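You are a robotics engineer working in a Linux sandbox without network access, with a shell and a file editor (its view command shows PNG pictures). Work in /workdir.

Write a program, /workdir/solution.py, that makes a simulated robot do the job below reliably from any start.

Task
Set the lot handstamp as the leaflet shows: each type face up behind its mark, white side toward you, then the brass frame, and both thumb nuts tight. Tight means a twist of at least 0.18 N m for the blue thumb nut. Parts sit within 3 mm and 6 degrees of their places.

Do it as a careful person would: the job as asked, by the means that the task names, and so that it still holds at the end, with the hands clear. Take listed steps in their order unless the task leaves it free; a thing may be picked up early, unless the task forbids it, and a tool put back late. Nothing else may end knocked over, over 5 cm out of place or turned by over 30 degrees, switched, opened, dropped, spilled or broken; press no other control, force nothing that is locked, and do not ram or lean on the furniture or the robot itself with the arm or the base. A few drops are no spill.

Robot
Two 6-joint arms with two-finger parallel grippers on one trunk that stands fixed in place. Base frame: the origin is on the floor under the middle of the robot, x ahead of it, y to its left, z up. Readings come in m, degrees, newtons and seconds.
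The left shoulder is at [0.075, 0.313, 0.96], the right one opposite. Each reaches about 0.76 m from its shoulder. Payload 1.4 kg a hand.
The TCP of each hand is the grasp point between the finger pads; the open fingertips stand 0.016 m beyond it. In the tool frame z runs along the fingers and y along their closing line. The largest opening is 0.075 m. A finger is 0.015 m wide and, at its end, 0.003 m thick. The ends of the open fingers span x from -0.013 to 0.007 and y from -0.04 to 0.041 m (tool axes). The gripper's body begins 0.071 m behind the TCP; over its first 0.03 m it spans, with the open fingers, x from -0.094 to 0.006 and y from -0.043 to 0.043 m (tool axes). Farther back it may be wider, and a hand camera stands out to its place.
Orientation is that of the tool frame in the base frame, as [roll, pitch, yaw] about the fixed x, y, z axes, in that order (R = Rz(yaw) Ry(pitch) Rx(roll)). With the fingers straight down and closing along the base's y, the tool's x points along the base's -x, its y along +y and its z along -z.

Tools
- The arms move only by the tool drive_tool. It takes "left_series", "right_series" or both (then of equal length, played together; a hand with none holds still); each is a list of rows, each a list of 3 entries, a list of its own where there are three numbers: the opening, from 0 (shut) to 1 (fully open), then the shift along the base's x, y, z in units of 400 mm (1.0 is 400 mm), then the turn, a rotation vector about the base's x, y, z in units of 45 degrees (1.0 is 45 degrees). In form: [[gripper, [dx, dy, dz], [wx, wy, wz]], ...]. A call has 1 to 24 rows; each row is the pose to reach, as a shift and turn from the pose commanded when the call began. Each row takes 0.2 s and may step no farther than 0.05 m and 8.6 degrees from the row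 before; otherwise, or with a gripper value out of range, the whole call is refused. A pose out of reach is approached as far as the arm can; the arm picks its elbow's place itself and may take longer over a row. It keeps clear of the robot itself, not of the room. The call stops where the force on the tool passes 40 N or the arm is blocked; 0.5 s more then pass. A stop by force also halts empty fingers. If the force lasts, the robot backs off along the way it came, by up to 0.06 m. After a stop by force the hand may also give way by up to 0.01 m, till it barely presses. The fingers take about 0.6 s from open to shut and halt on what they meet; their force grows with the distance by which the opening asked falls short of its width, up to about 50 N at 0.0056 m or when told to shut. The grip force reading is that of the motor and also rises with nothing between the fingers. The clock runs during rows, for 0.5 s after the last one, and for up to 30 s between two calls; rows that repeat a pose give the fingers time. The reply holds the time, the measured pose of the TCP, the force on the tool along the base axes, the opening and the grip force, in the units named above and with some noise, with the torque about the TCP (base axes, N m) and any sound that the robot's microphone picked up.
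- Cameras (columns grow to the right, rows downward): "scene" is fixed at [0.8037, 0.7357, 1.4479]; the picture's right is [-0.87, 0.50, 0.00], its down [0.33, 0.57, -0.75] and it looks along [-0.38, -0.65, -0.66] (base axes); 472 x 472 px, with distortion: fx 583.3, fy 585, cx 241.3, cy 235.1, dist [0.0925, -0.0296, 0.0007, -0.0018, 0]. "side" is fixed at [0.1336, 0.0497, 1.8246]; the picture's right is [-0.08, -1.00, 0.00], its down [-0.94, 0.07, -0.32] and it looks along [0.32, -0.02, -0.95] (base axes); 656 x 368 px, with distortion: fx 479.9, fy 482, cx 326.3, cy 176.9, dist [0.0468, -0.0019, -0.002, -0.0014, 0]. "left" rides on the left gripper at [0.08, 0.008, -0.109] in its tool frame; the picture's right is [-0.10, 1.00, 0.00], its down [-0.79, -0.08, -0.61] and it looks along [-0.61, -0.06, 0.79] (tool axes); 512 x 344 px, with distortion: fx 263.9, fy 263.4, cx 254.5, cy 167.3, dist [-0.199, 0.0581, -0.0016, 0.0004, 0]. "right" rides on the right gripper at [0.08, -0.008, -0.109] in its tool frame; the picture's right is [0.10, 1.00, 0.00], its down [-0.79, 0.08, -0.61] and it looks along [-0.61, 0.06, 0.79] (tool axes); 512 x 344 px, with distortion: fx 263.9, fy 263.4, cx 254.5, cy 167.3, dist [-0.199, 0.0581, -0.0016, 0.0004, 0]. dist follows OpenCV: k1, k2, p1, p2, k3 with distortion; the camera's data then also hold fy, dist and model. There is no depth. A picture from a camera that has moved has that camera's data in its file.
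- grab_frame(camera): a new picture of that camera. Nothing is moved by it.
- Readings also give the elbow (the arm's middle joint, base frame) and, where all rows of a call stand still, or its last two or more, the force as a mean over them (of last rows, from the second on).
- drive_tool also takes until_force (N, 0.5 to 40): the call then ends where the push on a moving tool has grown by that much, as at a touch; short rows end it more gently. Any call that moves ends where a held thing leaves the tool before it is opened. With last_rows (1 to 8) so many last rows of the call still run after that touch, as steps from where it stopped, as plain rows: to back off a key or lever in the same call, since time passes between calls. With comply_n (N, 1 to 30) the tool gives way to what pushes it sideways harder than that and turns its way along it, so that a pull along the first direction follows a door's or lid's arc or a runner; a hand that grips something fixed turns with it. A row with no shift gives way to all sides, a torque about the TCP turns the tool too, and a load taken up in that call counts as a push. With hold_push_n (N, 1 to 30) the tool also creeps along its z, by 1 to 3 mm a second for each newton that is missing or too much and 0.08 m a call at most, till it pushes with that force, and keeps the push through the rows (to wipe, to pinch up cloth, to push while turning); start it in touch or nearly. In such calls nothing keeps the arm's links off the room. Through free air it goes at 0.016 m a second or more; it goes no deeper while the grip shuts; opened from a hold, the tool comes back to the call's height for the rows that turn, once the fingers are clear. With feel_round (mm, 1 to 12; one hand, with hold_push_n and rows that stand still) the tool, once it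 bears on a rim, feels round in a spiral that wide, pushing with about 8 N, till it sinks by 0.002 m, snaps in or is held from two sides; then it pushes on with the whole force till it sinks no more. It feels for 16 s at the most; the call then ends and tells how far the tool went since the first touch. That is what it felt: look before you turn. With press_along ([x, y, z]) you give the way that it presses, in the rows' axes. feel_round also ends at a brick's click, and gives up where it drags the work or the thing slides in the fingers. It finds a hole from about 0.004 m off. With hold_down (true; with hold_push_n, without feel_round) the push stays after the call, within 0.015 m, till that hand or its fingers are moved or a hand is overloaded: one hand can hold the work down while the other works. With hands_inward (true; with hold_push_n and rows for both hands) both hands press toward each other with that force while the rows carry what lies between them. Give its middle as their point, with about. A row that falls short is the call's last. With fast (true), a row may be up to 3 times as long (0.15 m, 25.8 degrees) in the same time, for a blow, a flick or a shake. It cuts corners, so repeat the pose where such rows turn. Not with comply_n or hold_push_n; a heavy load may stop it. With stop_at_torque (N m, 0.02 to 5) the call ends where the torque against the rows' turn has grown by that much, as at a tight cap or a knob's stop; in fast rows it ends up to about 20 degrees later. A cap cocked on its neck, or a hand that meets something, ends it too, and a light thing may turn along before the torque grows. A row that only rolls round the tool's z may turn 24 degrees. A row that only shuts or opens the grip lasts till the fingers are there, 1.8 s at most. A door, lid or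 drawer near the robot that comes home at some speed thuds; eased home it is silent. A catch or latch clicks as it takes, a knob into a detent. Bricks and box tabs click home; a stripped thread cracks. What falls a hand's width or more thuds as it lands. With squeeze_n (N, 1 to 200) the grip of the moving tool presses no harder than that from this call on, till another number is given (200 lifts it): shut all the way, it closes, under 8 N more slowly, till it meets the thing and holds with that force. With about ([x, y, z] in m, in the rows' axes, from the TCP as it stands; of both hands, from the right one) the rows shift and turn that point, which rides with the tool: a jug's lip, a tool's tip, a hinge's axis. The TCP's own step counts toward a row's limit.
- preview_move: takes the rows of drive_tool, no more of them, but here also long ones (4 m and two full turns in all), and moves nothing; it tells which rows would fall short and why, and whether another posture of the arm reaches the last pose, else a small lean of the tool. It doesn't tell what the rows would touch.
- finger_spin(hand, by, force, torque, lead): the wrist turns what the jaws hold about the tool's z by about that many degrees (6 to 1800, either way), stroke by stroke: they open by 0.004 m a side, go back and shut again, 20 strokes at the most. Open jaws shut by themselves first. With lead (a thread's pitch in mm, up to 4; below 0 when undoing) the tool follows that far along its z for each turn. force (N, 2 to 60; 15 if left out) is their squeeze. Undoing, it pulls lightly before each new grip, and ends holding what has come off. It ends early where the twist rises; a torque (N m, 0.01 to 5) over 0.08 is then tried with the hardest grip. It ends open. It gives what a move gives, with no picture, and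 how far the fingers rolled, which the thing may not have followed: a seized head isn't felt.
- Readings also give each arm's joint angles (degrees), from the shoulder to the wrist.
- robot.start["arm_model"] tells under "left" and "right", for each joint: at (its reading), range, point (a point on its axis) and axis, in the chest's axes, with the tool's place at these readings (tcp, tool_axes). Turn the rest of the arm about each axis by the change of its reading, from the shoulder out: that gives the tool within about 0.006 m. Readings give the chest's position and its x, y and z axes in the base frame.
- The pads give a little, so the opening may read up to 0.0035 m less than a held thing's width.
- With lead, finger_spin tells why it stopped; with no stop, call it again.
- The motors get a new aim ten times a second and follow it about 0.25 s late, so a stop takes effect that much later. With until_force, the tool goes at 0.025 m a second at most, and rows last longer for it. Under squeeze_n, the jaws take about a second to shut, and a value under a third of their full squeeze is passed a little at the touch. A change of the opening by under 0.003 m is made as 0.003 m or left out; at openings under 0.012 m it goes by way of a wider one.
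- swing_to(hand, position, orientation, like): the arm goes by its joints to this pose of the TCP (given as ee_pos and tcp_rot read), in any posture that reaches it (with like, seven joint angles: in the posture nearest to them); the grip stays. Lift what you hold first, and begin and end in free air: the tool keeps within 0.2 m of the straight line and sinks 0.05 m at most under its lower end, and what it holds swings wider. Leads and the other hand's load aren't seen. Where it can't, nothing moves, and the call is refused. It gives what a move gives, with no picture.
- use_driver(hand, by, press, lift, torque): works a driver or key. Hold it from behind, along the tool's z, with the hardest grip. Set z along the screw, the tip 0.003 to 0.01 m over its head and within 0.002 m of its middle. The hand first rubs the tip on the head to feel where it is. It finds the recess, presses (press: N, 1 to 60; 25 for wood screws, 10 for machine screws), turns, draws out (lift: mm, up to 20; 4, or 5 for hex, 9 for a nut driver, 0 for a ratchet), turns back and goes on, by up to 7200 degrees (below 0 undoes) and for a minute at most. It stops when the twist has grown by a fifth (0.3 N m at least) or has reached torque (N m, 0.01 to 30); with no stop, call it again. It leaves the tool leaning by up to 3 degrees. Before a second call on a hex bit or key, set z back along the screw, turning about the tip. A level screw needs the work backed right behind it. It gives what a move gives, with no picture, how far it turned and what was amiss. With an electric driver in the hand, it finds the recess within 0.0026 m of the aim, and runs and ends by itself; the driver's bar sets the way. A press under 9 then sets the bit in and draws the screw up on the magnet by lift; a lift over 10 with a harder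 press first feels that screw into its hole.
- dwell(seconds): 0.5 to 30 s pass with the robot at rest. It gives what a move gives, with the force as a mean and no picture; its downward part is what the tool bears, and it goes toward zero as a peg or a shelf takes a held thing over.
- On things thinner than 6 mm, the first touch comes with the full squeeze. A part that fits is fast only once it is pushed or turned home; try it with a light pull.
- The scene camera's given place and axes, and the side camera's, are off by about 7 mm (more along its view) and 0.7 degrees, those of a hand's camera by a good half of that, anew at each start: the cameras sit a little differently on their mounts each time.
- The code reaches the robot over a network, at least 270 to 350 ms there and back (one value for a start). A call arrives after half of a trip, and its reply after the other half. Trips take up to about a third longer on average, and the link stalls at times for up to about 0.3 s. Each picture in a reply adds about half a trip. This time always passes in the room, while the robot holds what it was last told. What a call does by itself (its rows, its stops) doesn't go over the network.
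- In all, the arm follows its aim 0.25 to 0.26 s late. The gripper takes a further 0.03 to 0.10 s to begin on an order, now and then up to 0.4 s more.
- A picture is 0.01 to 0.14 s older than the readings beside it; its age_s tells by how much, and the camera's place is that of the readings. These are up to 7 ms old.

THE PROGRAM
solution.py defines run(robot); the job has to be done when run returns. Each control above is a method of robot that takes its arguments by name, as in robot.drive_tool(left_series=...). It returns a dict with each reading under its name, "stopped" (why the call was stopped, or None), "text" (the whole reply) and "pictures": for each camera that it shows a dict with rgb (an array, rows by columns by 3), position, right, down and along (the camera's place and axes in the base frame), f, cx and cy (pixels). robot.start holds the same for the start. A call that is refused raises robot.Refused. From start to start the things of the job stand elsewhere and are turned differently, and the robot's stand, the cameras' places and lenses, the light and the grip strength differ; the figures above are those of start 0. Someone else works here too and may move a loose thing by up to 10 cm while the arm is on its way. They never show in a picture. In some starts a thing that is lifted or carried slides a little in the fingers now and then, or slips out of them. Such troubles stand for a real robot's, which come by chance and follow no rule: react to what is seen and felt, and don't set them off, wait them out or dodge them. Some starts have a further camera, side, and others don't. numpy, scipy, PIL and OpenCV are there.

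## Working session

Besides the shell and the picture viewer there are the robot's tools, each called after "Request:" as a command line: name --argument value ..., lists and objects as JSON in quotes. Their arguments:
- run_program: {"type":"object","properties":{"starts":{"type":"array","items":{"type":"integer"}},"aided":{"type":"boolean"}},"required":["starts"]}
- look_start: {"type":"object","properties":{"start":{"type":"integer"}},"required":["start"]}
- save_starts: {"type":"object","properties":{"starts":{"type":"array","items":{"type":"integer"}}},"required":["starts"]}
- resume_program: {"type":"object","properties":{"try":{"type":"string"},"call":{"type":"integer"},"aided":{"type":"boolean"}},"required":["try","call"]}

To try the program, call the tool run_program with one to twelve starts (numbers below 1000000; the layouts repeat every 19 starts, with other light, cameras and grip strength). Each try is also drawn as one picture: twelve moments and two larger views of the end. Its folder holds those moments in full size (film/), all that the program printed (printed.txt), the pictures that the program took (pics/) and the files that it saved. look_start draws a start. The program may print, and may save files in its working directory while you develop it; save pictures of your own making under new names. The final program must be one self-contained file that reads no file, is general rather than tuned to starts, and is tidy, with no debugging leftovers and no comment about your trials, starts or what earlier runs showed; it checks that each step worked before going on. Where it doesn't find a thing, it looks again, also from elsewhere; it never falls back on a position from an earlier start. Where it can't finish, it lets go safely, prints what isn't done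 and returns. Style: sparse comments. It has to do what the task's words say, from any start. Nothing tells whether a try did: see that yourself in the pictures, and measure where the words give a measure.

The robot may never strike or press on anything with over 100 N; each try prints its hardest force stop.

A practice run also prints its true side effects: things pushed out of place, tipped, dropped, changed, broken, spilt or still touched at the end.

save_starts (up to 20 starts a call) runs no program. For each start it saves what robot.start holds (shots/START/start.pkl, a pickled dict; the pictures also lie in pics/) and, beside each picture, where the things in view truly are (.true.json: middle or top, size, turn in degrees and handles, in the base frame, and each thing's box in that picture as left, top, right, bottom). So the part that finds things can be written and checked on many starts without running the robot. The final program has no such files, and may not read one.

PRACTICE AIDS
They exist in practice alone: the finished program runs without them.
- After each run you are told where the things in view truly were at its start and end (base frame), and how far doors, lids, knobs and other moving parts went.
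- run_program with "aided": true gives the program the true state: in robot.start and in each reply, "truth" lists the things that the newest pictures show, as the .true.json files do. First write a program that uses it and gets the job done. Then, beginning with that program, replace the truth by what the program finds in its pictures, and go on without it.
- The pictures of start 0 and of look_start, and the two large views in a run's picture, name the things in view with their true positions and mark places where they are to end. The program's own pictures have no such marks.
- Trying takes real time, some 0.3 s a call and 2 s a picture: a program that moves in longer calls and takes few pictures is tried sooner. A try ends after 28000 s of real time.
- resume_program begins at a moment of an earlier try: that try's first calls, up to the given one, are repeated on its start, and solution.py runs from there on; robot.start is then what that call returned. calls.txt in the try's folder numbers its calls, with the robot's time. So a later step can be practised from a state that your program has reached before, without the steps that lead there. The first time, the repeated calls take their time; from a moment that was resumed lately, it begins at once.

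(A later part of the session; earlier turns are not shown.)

```bash
cd /workdir; cat src/a_geom.py src/b_model.py src/d_arm.py
```

```text
"""Sets the lot handstamp: eight types, the brass frame and two thumb nuts.

Lengths are in mm. The work frame lies on the stamp board under the middle of
the block, with x away from the robot, y to its left and z up.
"""
import contextlib
import functools
import itertools
import operator

import cv2
import numpy as np
from numpy.linalg import inv, norm, solve
from scipy.optimize import linear_sum_assignment
from scipy.spatial.transform import Rotation

DEG = np.pi / 180
X, Y, Z = np.eye(3)
by_first = operator.itemgetter(0)


class Trouble(Exception):
    """A step did not work and has to be begun anew."""


class Unseen(Trouble):
    """A picture could not be made out."""


# ---------------------------------------------------------------- geometry

def turn(vector):
    return Rotation.from_rotvec(vector).as_matrix()


def pose(place=(0, 0, 0), axes=np.eye(3)):
    T = np.eye(4)
    T[:3, :3], T[:3, 3] = axes, place
    return T


def yawed(place, degrees):
    return pose(place, turn(Z * degrees * DEG))


def yaw_of(T):
    return np.arctan2(T[..., 1, 0], T[..., 0, 0]) / DEG


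def shifted(T, shift):
    return pose(shift) @ T


def nudged(T, step):
    """T after a shift and a turn about its own origin, both in outer axes."""
    return pose(T[:3, 3] + step[:3], turn(step[3:]) @ T[:3, :3])


def gap(A, B):
    """The step that nudges B into A."""
    R = A[..., :3, :3] @ np.swapaxes(B[..., :3, :3], -1, -2)
    angle = Rotation.from_matrix(R.reshape(-1, 3, 3)).as_rotvec().reshape(R.shape[:-1])
    return np.concatenate([A[..., :3, 3] - B[..., :3, 3], angle], -1)


def carried(T, points):
    return points @ np.swapaxes(T[..., :3, :3], -1, -2) + T[..., None, :3, 3]


def skew(v):
    return np.cross(np.eye(3), v)


def lever(arm):
    """Maps a step of one point to the step of a point rigidly `arm` away."""
    return np.block([[np.eye(3), -skew(arm)], [np.zeros((3, 3)), np.eye(3)]])


def spread(mm, degrees):
    return np.diag(np.r_[np.broadcast_to(mm, 3), np.broadcast_to(degrees, 3) * DEG] ** 2)


def unit(v):
    return v / (norm(v, axis=-1, keepdims=True) + 1e-12)


# ------------------------------------------------------------------- model

LINE = 'LOT47293'
PITCH, TYPE_WIDTH, SLOT_END = 14.2, 13.8, 56.8
SLOT_FLOOR, BLOCK_TOP, STUD_TOP, STUD_Y = 16.0, 25.0, 43.0, 94.0
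TYPE_TOP, FACE, FRAME_THICK, NUT_THICK = 33.5, 34.7, 8.0, 13.0
TABLE = -12.0
RACKS = [(-45, 1), (17, 1), (-45, -1)]
RACK_PLACES = np.array([(x, side * y) for x, side in RACKS for y in (173, 217, 261, 305)], float)
LEVELS = (0, TABLE, 12, SLOT_FLOOR, BLOCK_TOP, BLOCK_TOP + FRAME_THICK)
NUT, FRAME, UNREAD = 'thumb nut', 'brass frame', 'type ?'

# Strokes of the type faces, as (y, x) pairs.
GLYPHS = {
    'L': [[(-4.4, 6), (-4.4, -6), (4.4, -6)]],
    'O': [[(-2.2, 6), (2.2, 6), (4.4, 3.6), (4.4, -3.6), (2.2, -6), (-2.2, -6), (-4.4, -3.6),
           (-4.4, 3.6), (-2.2, 6)]],
    'T': [[(-4.4, 6), (4.4, 6)], [(0, 6), (0, -6)]],
    'E': [[(4.4, 6), (-4.4, 6), (-4.4, -6), (4.4, -6)], [(-4.4, 0), (2.4, 0)]],
    'F': [[(4.4, 6), (-4.4, 6), (-4.4, -6)], [(-4.4, 0), (2.4, 0)]],
    '1': [[(-3, 3.2), (0, 6), (0, -6)], [(-3.2, -6), (3.2, -6)]],
    '2': [[(-4.4, 3.5), (-2, 6), (2, 6), (4.4, 3.5), (3.5, 1), (-4.4, -6), (4.4, -6)]],
    '3': [[(-4.4, 6), (4.4, 6), (0, 1), (4.4, -1), (4.4, -4), (2.2, -6), (-4.4, -6)]],
    '4': [[(2.2, -6), (2.2, 6), (-4.4, -2.2), (4.4, -2.2)]],
    '5': [[(4.4, 6), (-4.4, 6), (-4.4, 0.8), (2.4, 0.8), (4.4, -1.2), (4.4, -4), (2.2, -6),
           (-4.4, -6)]],
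    '7': [[(-4.4, 6), (4.4, 6), (-2, -6)]],
    '9': [[(4.4, 0), (-2.2, 0), (-4.4, 2), (-4.4, 4), (-2.2, 6), (2.2, 6), (4.4, 4), (4.4, -3),
           (1.5, -6), (-3, -6)]],
}

# Rough colours of upward faces and of flanks.
COLOURS = {
    'table': [(200, 175, 100), (200, 175, 100)], 'board': [(175, 167, 142), (135, 120, 85)],
    'type': [(36, 38, 42), (28, 30, 33)], 'label': [(200, 200, 195), (200, 200, 195)],
    'red': [(200, 70, 45), (150, 45, 30)], 'metal': [(150, 155, 162), (125, 120, 95)],
    'wood': [(135, 100, 72), (115, 84, 55)], 'rail': [(160, 128, 95), (115, 88, 62)],
    'cradle': [(68, 76, 86), (25, 27, 30)], 'paper': [(215, 215, 212), (200, 202, 198)],
    'brass': [(140, 108, 22), (125, 85, 12)], 'nut': [(32, 64, 150), (26, 53, 125)],
    'hole': [(12, 24, 60), (12, 24, 60)], 'unsure': [(85, 92, 100), (85, 92, 100)],
}
MATERIALS = list(COLOURS)
TABLE_TOP, UNSURE, METAL, BLACK, RED = map(MATERIALS.index, ('table', 'unsure', 'metal', 'type', 'red'))
LOG_COLOURS = np.log(np.array(list(COLOURS.values()), float))
CORNERS = np.array(list(itertools.product((-1, 1), repeat=3)), float)
BOX_EDGES = np.array([(i, j) for i in range(8) for j in range(i) if bin(i ^ j).count('1') == 1])


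def box(xs, ys, zs, material='unsure', T=np.eye(4)):
    """A box from its spans; a single number stands for a span of plus and minus that."""
    spans = np.array([(-s, s) if np.isscalar(s) else s for s in (xs, ys, zs)], float)
    return T @ pose(spans.mean(1)), np.abs(np.diff(spans)[:, 0]) / 2, MATERIALS.index(material)


def prism(radius, sides, zs, material, place=(0, 0, 0)):
    return [box(radius, radius * np.tan(np.pi / sides), zs, material, yawed(place, a))
            for a in np.arange(0, 180, 360 / sides)]


class Boxes:
    def __init__(self, boxes):
        self.T, self.half, self.material = (np.array(column) for column in zip(*boxes))

    def __len__(self):
        return len(self.T)

    def placed(self, T):
        return list(zip(T @ self.T, self.half, self.material))

    def around(self, point, reach):
        """The boxes near a point, and those that are large."""
        near = norm(np.maximum(np.abs(self.origins(point)) - self.half, 0), axis=1) < reach
        keep = near | (self.half.max(1) > 130)
        return Boxes(zip(self.T[keep], self.half[keep], self.material[keep]))

    def local(self, vectors):
        axes = self.T[:, :3, :3].transpose(1, 0, 2).reshape(3, -1).astype(np.float32)
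        return (vectors.astype(np.float32) @ axes).reshape(len(vectors), len(self), 3)

    def origins(self, point):
        return np.einsum('mji,mj->mi', self.T[:, :3, :3], point - self.T[:, :3, 3]).astype(np.float32)

    def cast(self, origin, rays):
        """Range, box and outward normal of what each ray meets first."""
        d = self.local(rays)
        rate = 1 / np.where(np.abs(d) < 1e-9, np.float32(1e-9), d)
        middle, reach = -self.origins(origin) * rate, np.abs(rate) * self.half.astype(np.float32)
        lo, hi = middle - reach, middle + reach
        enter = np.maximum(np.maximum(lo[..., 0], lo[..., 1]), lo[..., 2])
        leave = np.minimum(np.minimum(hi[..., 0], hi[..., 1]), hi[..., 2])
        enter = np.where((enter <= leave) & (enter > 0), enter, np.inf)
        each, first = np.arange(len(rays)), enter.argmin(1)
        axis = lo[each, first].argmax(1)
        return enter[each, first], first, -self.T[first, :3, axis] * np.sign(d[each, first, axis])[:, None]

    def distance(self, points):
        """Signed distance from each point to the nearest box."""
        d = np.abs(self.local(points) + self.origins(np.zeros(3))) - self.half.astype(np.float32)
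        deepest = np.maximum(np.maximum(d[..., 0], d[..., 1]), d[..., 2])
        d = np.maximum(d, 0) ** 2
        return (np.sqrt(d[..., 0] + d[..., 1] + d[..., 2]) + np.minimum(deepest, 0)).min(1)

    def tops(self, points):
        """Height of the highest of these upright boxes under or over each point."""
        inside = (np.abs(self.local(points) + self.origins(np.zeros(3))) < self.half)[..., :2].all(-1)
        return np.where(inside, self.T[:, 2, 3] + self.half[:, 2], -np.inf).max(1)

    def skin(self, spacing):
        """Points on the outside, their outward normals as long as their areas, and their materials."""
        rows = []
        for T, half, material in zip(self.T, self.half, self.material):
            counts = np.ceil(2 * half / spacing)
            axes = [(2 * np.arange(n) + 1 - n) * h / n for n, h in zip(counts, half)]
            for k, s in itertools.product(range(3), (-1, 1)):
                points = carried(T, np.array(list(itertools.product(*axes[:k], [s * half[k]], *axes[k + 1:]))))
                normal = s * T[:3, k] * np.prod(np.delete(2 * half / counts, k))
                rows += [(*point, *normal, material) for point in points]
        rows = np.array(rows)
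        rows = rows[self.distance(rows[:, :3] + 0.1 * unit(rows[:, 3:6])) > 0.05]
        return rows[:, :3], rows[:, 3:6], rows[:, 6].astype(int)


class Body:
    """A rigid thing: how it looks, what it fills, and where it is believed to be."""

    def __init__(self, name, kind, looks, solid, T, doubt):
        self.name, self.kind = name, kind
        self.looks, self.solid = Boxes(looks), Boxes(solid)
        self.T, self.doubt = T, doubt
        self.holder = None
        self.seated = self.sure = False
        self.print_edges = np.empty((0, 2, 3))

    def skin(self):
        return self.looks.skin(5 if self.kind == 'frame' else 2.5)

    def outline(self):
        """Points along the edges, in the body's own frame."""
        ends = carried(self.solid.T, self.solid.half[:, None] * CORNERS)[:, BOX_EDGES].reshape(-1, 2, 3)
        points = np.vstack([np.linspace(a, b, int(norm(b - a) / 10) + 2) for a, b in ends])
        return points[np.unique(np.round(points / 4), axis=0, return_index=True)[1]]

    @property
    def middle(self):
        return carried(self.T, self.outline).mean(0)

    @property
    def standing_type(self):
        return self.kind == 'type' and self.T[2, 2] > 0.9

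    def poses_alike(self):
        step = {'type': 360, 'frame': 180, 'nut': 30}[self.kind]
        return self.T @ np.array([yawed((0, 0, 0), yaw) for yaw in range(0, 360, step)])

    def attitudes(self):
        """The ways it may lie, as poses over a point of the ground under its middle."""
        turns = [90 * X, -90 * X, 99.3 * Y, -99.3 * Y] if self.kind == 'type' else [0 * X]
        for R in (turn(vector * DEG) for vector in turns):
            points = self.outline @ R.T
            yield pose(-np.r_[(points.min(0) + points.max(0))[:2] / 2, points[:, 2].min()], R)


def make_board():
    looks = [box((-200, 500), (-340, 800), (-50, TABLE), 'table'),
             box((-75.5, 207), 329, (TABLE, 0), 'board')]
    for s in (-1, 1):
        looks += [box(33.4, (s * 113.2, s * 120.8), (0, 10), 'cradle'),
                  box((85.5, 143.5), (s * 80 - 218, s * 80 - 208), (0, 12), 'rail')]
        looks += [box((k * 26, k * 33.4), (s * 83.3, s * 113.2), (0, 10), 'cradle') for k in (-1, 1)]
        looks += [box((x + s * 12.7, x + s * 17.8), (k * 158, k * 320), (0, 3), 'rail') for x, k in RACKS]
    carton = box((25, 400), (368, 800), (TABLE, 185))
    return Body('board', 'fixed', looks, looks + [carton], pose(), spread(0.01, 0.002))


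def make_leaflet():
    sheet = box((0, 3), (-92, 328.5), (0, 297), 'paper', pose((66.5, 0, 2), turn(Y * 15 * DEG)))
    looks = [sheet, box((71.5, 200), (-92, 328.5), (0, 4)), box((65.5, 70.5), (-92, 328.5), (0, 0.7))]
    return Body('leaflet', 'fixed', looks, [sheet, box((110, 205), (-92, 328.5), (0, 170))],
                pose(), spread((0.7, 0.7, 0.3), 0.15))


def make_block():
    top = (SLOT_FLOOR, BLOCK_TOP - 0.2)
    solid = [box(24.5, 111.5, (0, SLOT_FLOOR), 'wood')]
    looks = [box((-22.8, -12.4), 57, (top[1], BLOCK_TOP), 'paper')]
    for s in (-1, 1):
        solid += [box((s * 12.4, s * 24), 110.4, top, 'metal'),
                  box(12.4, (s * 56.8, s * 110.4), top, 'metal')]
        solid += prism(2.6, 8, (top[1], STUD_TOP), 'unsure', (0, s * STUD_Y, 0))
        looks += [box((s * 12.38, s * 12.4), 56.8, top, 'wood'), box(12.4, (s * 56.78, s * 56.8), top, 'wood')]
    return Body('block', 'fixed', solid + looks, solid, pose(), spread((0.5, 0.5, 0.05), (0.02, 0.02, 0.2)))


def make_type(glyph, T):
    foot = box(12, 6.9, (0, 9), 'type')
    looks = [foot, box(8, 6.9, (9, TYPE_TOP), 'type'), box((-8.15, -8), 6.1, (17.7, 32.4), 'label')]
    if glyph not in GLYPHS:
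        looks.append(box(7, 5.4, (TYPE_TOP, 35.3)))
    for stroke in GLYPHS.get(glyph, []):
        for (y0, x0), (y1, x1) in zip(stroke, stroke[1:]):
            looks.append(box((-0.7, np.hypot(x1 - x0, y1 - y0) + 0.7), 0.9, (TYPE_TOP, 35.3), 'red',
                             yawed((x0, y0, 0), np.arctan2(y1 - y0, x1 - x0) / DEG)))
    solid = [foot, box(8, 6.9, (9, TYPE_TOP)), box(7, 5.4, (TYPE_TOP, 35.5))]
    doubt = spread((1.5, 1.5, 0.1), (0.2, 0.2, 3)) if T[2, 2] > 0.9 else spread((1.5, 1.5, 0.7), 3)
    return Body('type ' + glyph, 'type', looks, solid, T, doubt)


def make_frame(T):
    solid = []
    for s in (-1, 1):
        solid += [box((s * 9, s * 20), 110.4, (0, FRAME_THICK), 'brass'),
                  box(9, (s * 57.3, s * 110.4), (0, FRAME_THICK), 'brass')]
    T = T @ yawed((0, 0, 0), 180 * (T[0, 0] < 0))
    return Body(FRAME, 'frame', solid, solid, T, spread((2, 2, 0.3), (0.3, 0.1, 1.5)))


def make_nut(T):
    solid = prism(13, 12, (3, NUT_THICK), 'nut') + prism(6, 8, (0, 3), 'unsure')
    looks = solid + prism(2.7, 8, (12, NUT_THICK + 0.02), 'hole')
    return Body(NUT, 'nut', looks, solid, T, spread((2, 2, 0.15), (0.3, 0.3, 5)))


# A finger's outline in the tool frame: x, thickness outward from its pad, z.
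FINGER_OUTLINES = np.array([
    [(6.1, 24.8, -53.7), (5.9, 7.5, -11.5), (5.6, 2.9, 16.3), (4.2, 0.7, 17.6), (-7.3, 0, 14.5),
     (-44, 1.7, -28.2)],
    [(5.8, 23.1, -49.1), (5.6, 7.5, -11.4), (5.5, 2.6, 16.3), (4.6, 0.1, 16.5), (-8.1, -0.2, 13.8),
     (-43.9, 1.5, -28.4)]])
# Sections across a finger: z, least x, thickness.
FINGER_SECTIONS = np.array([(16, -6.5, 2.7), (-12, -30, 7.5), (-29, -44, 14.5), (-54, -66, 25),
                            (-71, -80, 25)], float)


def finger_points(opening, levels, spacing):
    points = []
    for z in levels:
        back, thick = (np.interp(-z, -FINGER_SECTIONS[:, 0], FINGER_SECTIONS[:, k]) for k in (1, 2))
        for x in np.linspace(back, 6, int(np.ceil((6 - back) / spacing)) + 1):
            points += [(x, s * (opening / 2 + t), z) for s in (-1, 1) for t in (0, thick)]
    return np.array(points)


@functools.cache
def hand_balls(opening):
    """Centres and radii of balls that cover the hand, with more to spare farther from the tips."""
    tips = finger_points(opening, (16, 12, 8, 4, 0, -5, -10), 5)
    roots = finger_points(opening, (-18, -29, -42, -56), 14)
    palm = np.array(list(itertools.product(np.linspace(-84, -2, 5), np.linspace(-36, 36, 4), (-81, -95))))
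    stalk = np.linspace((0, 0, -125), (80, 0, -112), 5)
    wrist = np.linspace((-44, 0, -125), (-44, 0, -240), 5)
    parts = (tips, 0), (roots, 3), (palm, 14), (stalk, 24), (wrist, 44)
    return np.vstack([p for p, _ in parts]), np.concatenate([np.full(len(p), r) for p, r in parts])


# -------------------------------------------------------------------- arms

JOINTS = [0, 1, 3, 4, 5, 6]
PLAY = np.array([0.45, 1.55, 1.1, 0.9, 0.7, 0.7]) * DEG
BACKLASH = 0.14 * DEG
STIFFNESS = np.array([80, 80, 80, 10, 10, 10]) * 1000.0
TREMBLE = PLAY * (1, 1, -1, 1, 1, 1)
DOWN = np.diag([-1.0, 1.0, -1.0])
FULL_OPENING = 75.0
WRIST = np.array([-44.0, 0, -166])
MISHAPS = ('out of reach', 'a pose was out of reach'), ('leant on', 'the arm touched something')


class Arm:
    """One arm with its camera. Its joint offsets and its place are learnt from what it sees."""

    def __init__(self, robot, side):
        self.robot, self.side = robot, side
        self.mirror = 1 if side == 'left' else -1
        model = robot.start['arm_model'][side]
        chest = np.array(robot.start['chest position'])
        self.zero = np.radians(model['at'])[JOINTS]
        self.limits = np.radians(model['range'])[JOINTS].T
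        self.pivots = (np.array(model['point'])[JOINTS] + chest) * 1000
        self.axes = unit(np.array(model['axis'])[JOINTS])
        self.zero_pose = pose((np.array(model['tcp']) + chest) * 1000,
                              Rotation.from_matrix(np.transpose(model['tool_axes'])).as_matrix())
        self.base = pose()
        self.errors = np.zeros((3, 6))
        self.doubt = np.diag(np.r_[30, 30, 30, DEG * np.r_[0.4, 0.4, 2, 1, 1.2, 1.2, 4, 3, 3, 0, 3, 3, 3, 0, 0],
                                   np.full(6, BACKLASH)] ** 2)
        self.reading = self.zero
        self.held = self.grip = self.anchor = self.way = self.tint = None
        self.read(robot.start)
        self.aim, self.sag, self.burden = self.reading.copy(), np.zeros(6), 0
        self.asked = self.opening
        self.mount = self.told_mount = inv(self.forward(self.reading)[0]) @ camera_pose(robot.start['pictures'][side])

    def forward(self, q):
        """Tool poses in the base frame and their Jacobians."""
        shape = q.shape[:-1]
        R, t, pivots, axes = np.broadcast_to(np.eye(3), shape + (3, 3)), np.zeros(shape + (3,)), [], []
        for i, (pivot, axis) in enumerate(zip(self.pivots, self.axes)):
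            pivots.append(R @ pivot + t)
            axes.append(R @ axis)
            K, angle = skew(axis), (q[..., i] - self.zero[i])[..., None, None]
            R = R @ (np.eye(3) + np.sin(angle) * K + (1 - np.cos(angle)) * (K @ K))
            t = pivots[-1] - R @ pivot
        T = np.zeros(shape + (4, 4))
        T[..., :3, :3], T[..., :3, 3], T[..., 3, 3] = R, t, 1
        T = T @ self.zero_pose
        pivots, axes = np.stack(pivots, -2), np.stack(axes, -2)
        J = np.concatenate([np.cross(axes, T[..., None, :3, 3] - pivots), axes], -1)
        return T, np.swapaxes(J, -1, -2), pivots

    def inverse(self, goals, q):
        """Joint angles for tool poses in the base frame, and how far they miss."""
        q = np.broadcast_to(q, goals.shape[:-2] + (6,)).copy()
        scale = np.array([1, 1, 1, 200, 200, 200])
        for _ in range(30):
            T, J, _ = self.forward(q)
            miss, J = gap(goals, T) * scale, J * scale[:, None]
            if np.abs(miss).max() < 0.01:
                break
            Jt = np.swapaxes(J, -1, -2)
            step = solve(Jt @ J + 20 * np.eye(6), Jt @ miss[..., None])[..., 0]
            q = np.clip(q + step / np.maximum(np.abs(step).max(-1, keepdims=True) / 0.5, 1), *self.limits)
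        return q, norm(miss, axis=-1)

    def joints_for(self, goals):
        """True joint angles for tool poses in the work frame, and the room left to the arm's limits in mm."""
        goals = inv(self.base) @ goals
        q = np.tile(np.array([0, 30, 95, 45, 90, 0]) * DEG, goals.shape[:-2] + (1,))
        out = carried(goals, WRIST[None])[..., 0, :] - self.pivots[0]
        heading = np.arctan2(out[..., 1], out[..., 0])
        facing = np.arctan2(-goals[..., 1, 0], -goals[..., 0, 0])
        q[..., 0] = -self.mirror * heading
        q[..., 5] = np.clip(self.mirror * ((facing - heading + np.pi) % (2 * np.pi) - np.pi), -2, 2)
        q, miss = self.inverse(goals, q)
        pivots = self.forward(q)[2]
        links = norm(np.diff(pivots[..., 1:4, :], axis=-2), axis=-1).sum(-1)
        stretch = links - norm(pivots[..., 3, :] - pivots[..., 1, :], axis=-1)
        readings = q - self.error(q)
        to_limit = np.minimum(readings - self.limits[0], self.limits[1] - readings).min(-1)
        return q, np.where(miss < 0.5, np.minimum(stretch, 3 * to_limit / DEG), -miss)

    def motor_rims(self, tool):
        """Points round the wrist motor, which stands out from the hand on the side away from the shoulder."""
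        wrist = carried(tool, WRIST[None])[0]
        out = unit(np.cross(tool[:3, 2], np.cross(Z, wrist - carried(self.base, self.pivots[:1])[0])))
        angles = np.arange(12)[:, None] * 30 * DEG
        rim = 33 * (np.cos(angles) * tool[:3, 2] + np.sin(angles) * np.cross(out, tool[:3, 2]))
        return np.vstack([wrist + far * out + rim for far in (45, 65, 85)])

    def tools_at(self, q):
        return self.base @ self.forward(q)[0]

    def weight_arms(self, q):
        """The lever of the hand's weight about each joint, in m."""
        return -self.forward(q)[1][..., 2, :] / 1000

    def error(self, q):
        """How far the true joint angles lie beyond their readings."""
        offsets, flex, slack = self.errors
        return offsets + flex * self.weight_arms(q) + slack

    @property
    def joints(self):
        return self.reading + self.error(self.reading + self.errors[0])

    @property
    def tool(self):
        return self.tools_at(self.joints)

    def read(self, reply):
        self.reply = reply
        T = pose(np.array(reply[self.side + '_ee_pos']) * 1000,
                 Rotation.from_euler('xyz', reply[self.side + '_tcp_rot'], degrees=True).as_matrix())
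        reading = self.inverse(T, np.radians(reply[self.side + '_joint angles'])[JOINTS])[0]
        moved, self.reading = np.abs(reading - self.reading), reading
        self.opening = reply[self.side + '_opening'] * 1000
        kept = np.r_[np.ones(18), np.exp(-moved / (0.5 * DEG))]
        self.errors[2] *= kept[18:]
        self.doubt = self.doubt * np.outer(kept, kept) + np.diag(
            np.r_[np.zeros(6), 1e-5 * (moved.mean() + 2 * moved), np.zeros(6), (1 - kept[18:] ** 2) * BACKLASH ** 2])
        self.carry()
        return reply

    def carry(self):
        if self.held:
            self.held.T = self.tool @ self.grip

    def sensitivity(self):
        """How the camera's pose changes with what is learnt."""
        T, J, _ = self.forward(self.joints)
        tool = self.base @ T
        camera = tool @ self.mount
        J = lever(camera[:3, 3] - tool[:3, 3]) @ np.kron(np.eye(2), self.base[:3, :3]) @ J
        return np.hstack([lever(camera[:3, 3]), J, J * self.weight_arms(self.joints), J])

    def camera_doubt(self):
        H = self.sensitivity()
        return H @ self.doubt @ H.T + spread(0.15, 0.05)

    def distrust(self):
        self.doubt[6:12, 6:12] += DEG ** 2 * np.eye(6)

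    def learn(self, camera, doubt):
        H, before = self.sensitivity(), self.camera_doubt()
        gain = self.doubt @ H.T @ inv(before)
        for _ in range(2):
            step = gain @ gap(camera, self.tool @ self.mount)
            self.base = pose(step[:3], turn(step[3:6])) @ self.base
            self.errors += step[6:].reshape(3, 6)
        self.doubt = self.doubt - gain @ (before - doubt) @ gain.T

    def picture(self):
        """A picture taken at rest."""
        for _ in range(4):
            picture = self.robot.grab_frame(camera=self.side)['pictures'][self.side]
            if norm(gap(camera_pose(picture) @ inv(self.told_mount), self.forward(self.reading)[0])[:3]) < 2.2:
                break
            self.read(self.robot.dwell(seconds=0.5))
        view = View(picture, self.tool @ self.mount)
        view.hide_hand(self.tool, self.opening)
        return view

    def send(self, aims, openings, may_stop=False, **options):
        """Drives through these joint aims, and tells whether it got to their end."""
        openings = np.broadcast_to(openings, len(aims))
        for first in range(0, len(aims), 24):
            steps = gap(self.forward(aims[first:first + 24])[0], self.forward(self.aim)[0])
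            rows = [[float(np.clip(o / FULL_OPENING, 0, 1)), (s[:3] / 400).tolist(), (s[3:] / DEG / 45).tolist()]
                    for s, o in zip(steps, openings[first:])]
            self.read(self.robot.drive_tool(**{self.side + '_series': rows}, **options))
            self.aim, self.asked = aims[first:first + 24][-1], openings[first:first + 24][-1]
            stopped = self.reply['stopped'] or next((why for sign, why in MISHAPS if sign in self.reply['text']), None)
            if stopped:
                self.aim_anew()
                if not may_stop:
                    raise Trouble(stopped)
                return False
            if self.held and not may_stop and self.opening < self.way.width - 6:
                raise Trouble('the %s has slipped out of the fingers' % self.held.name)
        return True

    def aim_anew(self):
        """Sets the commanded pose, which a stop leaves unknown, to where the arm is."""
        self.aim = self.reading + self.bias(self.reading)
        T = self.forward(self.aim)[0]
        with contextlib.suppress(self.robot.Refused):
            self.read(self.robot.swing_to(hand=self.side, position=(T[:3, 3] / 1000).tolist(),
                                          orientation=Rotation.from_matrix(T[:3, :3]).as_euler('xyz', True).tolist(),
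                                          like=np.insert(self.aim / DEG, 2, 0).tolist()))

    def follow(self, path, opening=None, **options):
        """Follows true joint angles, leading each joint by the lag of its friction."""
        path = path - self.error(path)
        lead = np.clip(self.aim - self.reading - self.bias(self.reading), -PLAY / 2, PLAY / 2)
        aims, last = [], self.reading
        for q in path:
            share = np.clip(np.abs(q - last) / (0.15 * DEG), 0, 1)
            lead = lead + share * (np.sign(q - last) * PLAY / 2 - lead)
            aims.append(q + lead)
            last = q
        aims = self.in_rows(np.array(aims) + self.bias(path))
        return self.send(aims, self.asked if opening is None else opening, **options)

    def bias(self, q, force=(0, 0, 0)):
        """How far the aims must lie beyond these joint angles to bear the load and push with a force."""
        force = (np.asarray(force, float) + Z * self.burden) @ self.base[:3, :3]
        return self.sag + (force[..., None, :] @ self.forward(q)[1][..., :3, :])[..., 0, :] / STIFFNESS

    def unload(self):
        """Leaves the weight of the held thing to what it rests on."""
        aim = self.aim - self.bias(self.reading)
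        self.burden = 0
        self.send(np.linspace(self.aim, aim + self.sag, 5)[1:], self.asked)

    def tremble(self, tools, forces=(0, 0, 0), strength=1.0, fade=8):
        """Goes through tool poses, one to a row, with a tremor that frees the joints of their friction."""
        forces = np.broadcast_to(forces, (len(tools), 3))
        rows = np.minimum(np.arange(len(tools) + fade + 1), len(tools) - 1)
        q = self.inverse(inv(self.base) @ np.array(tools), self.joints)[0]
        aims = (q - self.error(q) + self.bias(q, forces))[rows]
        sizes = np.r_[np.full(len(tools), strength), np.linspace(strength, 0.55, fade), 0]
        return self.send(aims + (sizes * (-1) ** np.arange(len(rows)))[:, None] * TREMBLE, self.asked)

    def poise(self, goal, within=0.6, tries=4):
        """Brings the tool to rest at a pose in free air, as closely as the readings can tell."""
        for _ in range(tries):
            self.tremble([goal] * 2, strength=1.3)
            miss = gap(goal, self.tool)
            self.sag += 0.5 * (self.inverse(inv(self.base) @ goal, self.joints)[0] - self.joints)
            self.sag = np.clip(self.sag, -DEG, DEG)
            if norm(miss[:3] * (1, 1, 0.5)) < within:
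                break
        return miss

    def in_rows(self, aims):
        rows = [self.aim]
        for aim in aims:
            fine = self.forward(np.linspace(rows[-1], aim, 9))[0]
            steps = gap(fine[1:], fine[:-1])
            n = 8 * max(norm(steps[:, :3], axis=1).max() / 45, norm(steps[:, 3:], axis=1).max() / (8 * DEG))
            rows += list(np.linspace(rows[-1], aim, int(n) + 2)[1:])
        return np.array(rows[1:])

    def way_along(self, path):
        """The way from the first joint angles to each, in mm; turns and swings of the joints count too."""
        tools = self.forward(path)[0]
        steps = gap(tools[1:], tools[:-1])
        sizes = norm(steps[:, :3], axis=1), 250 * norm(steps[:, 3:], axis=1), 380 * np.abs(np.diff(path, axis=0))[:, :4].max(1)
        return np.r_[0, np.cumsum(np.max(sizes, 0) + 1e-6)]

    def line(self, start, goal, pace, ease=True):
        """True joint angles along a straight move, about `pace` mm to a row."""
        step = gap(goal, start)
        n = int(self.way_along(self.inverse(inv(self.base) @ np.array([start, goal]), self.joints)[0])[1] / pace) + 1 + ease
        shares = np.arange(1, n + 1) / n
        if ease:
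            shares = np.sin(shares * np.pi / 2)
        return self.inverse(inv(self.base) @ np.array([nudged(start, step * s) for s in shares]), self.joints)[0]

    def paced(self, knots, pace=32):
        """True joint angles along a way through some knots, slow at both ends."""
        fine = np.vstack([np.linspace(a, b, 12, endpoint=False) for a, b in zip(knots, knots[1:])] + [knots[-1:]])
        way = self.way_along(fine)
        ends = np.minimum([0.3 * pace, 0.15 * pace, 0.7 * pace], way[-1] * np.array([0.25, 0.1, 0.3]))
        middle = way[-1] - ends[0] - ends[2]
        stops = np.r_[ends[0] + np.linspace(0, middle, int(middle / pace) + 2), way[-1] - ends[1], way[-1]]
        return np.transpose([np.interp(stops, way, joint) for joint in fine.T])

    def slide(self, goal, pace=20, **options):
        return self.follow(self.line(self.tool, goal, pace), **options)

    def settle(self, goal, within, tries=3):
        """Repeats small moves till the readings put the tool at the goal."""
        for _ in range(tries):
            self.slide(goal)
            miss = np.abs(gap(goal, self.tool)[:3]).max()
            if miss < within:
                break
            if miss > 9:
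                raise Trouble('something holds the %s hand back' % self.side)

    def aim_for(self, tool):
        q = self.joints_for(tool)[0]
        return q - self.error(q) + self.bias(q)

    def set_opening(self, opening, rows=2, **options):
        return self.send(np.tile(self.aim, (rows, 1)), opening, **options)
```

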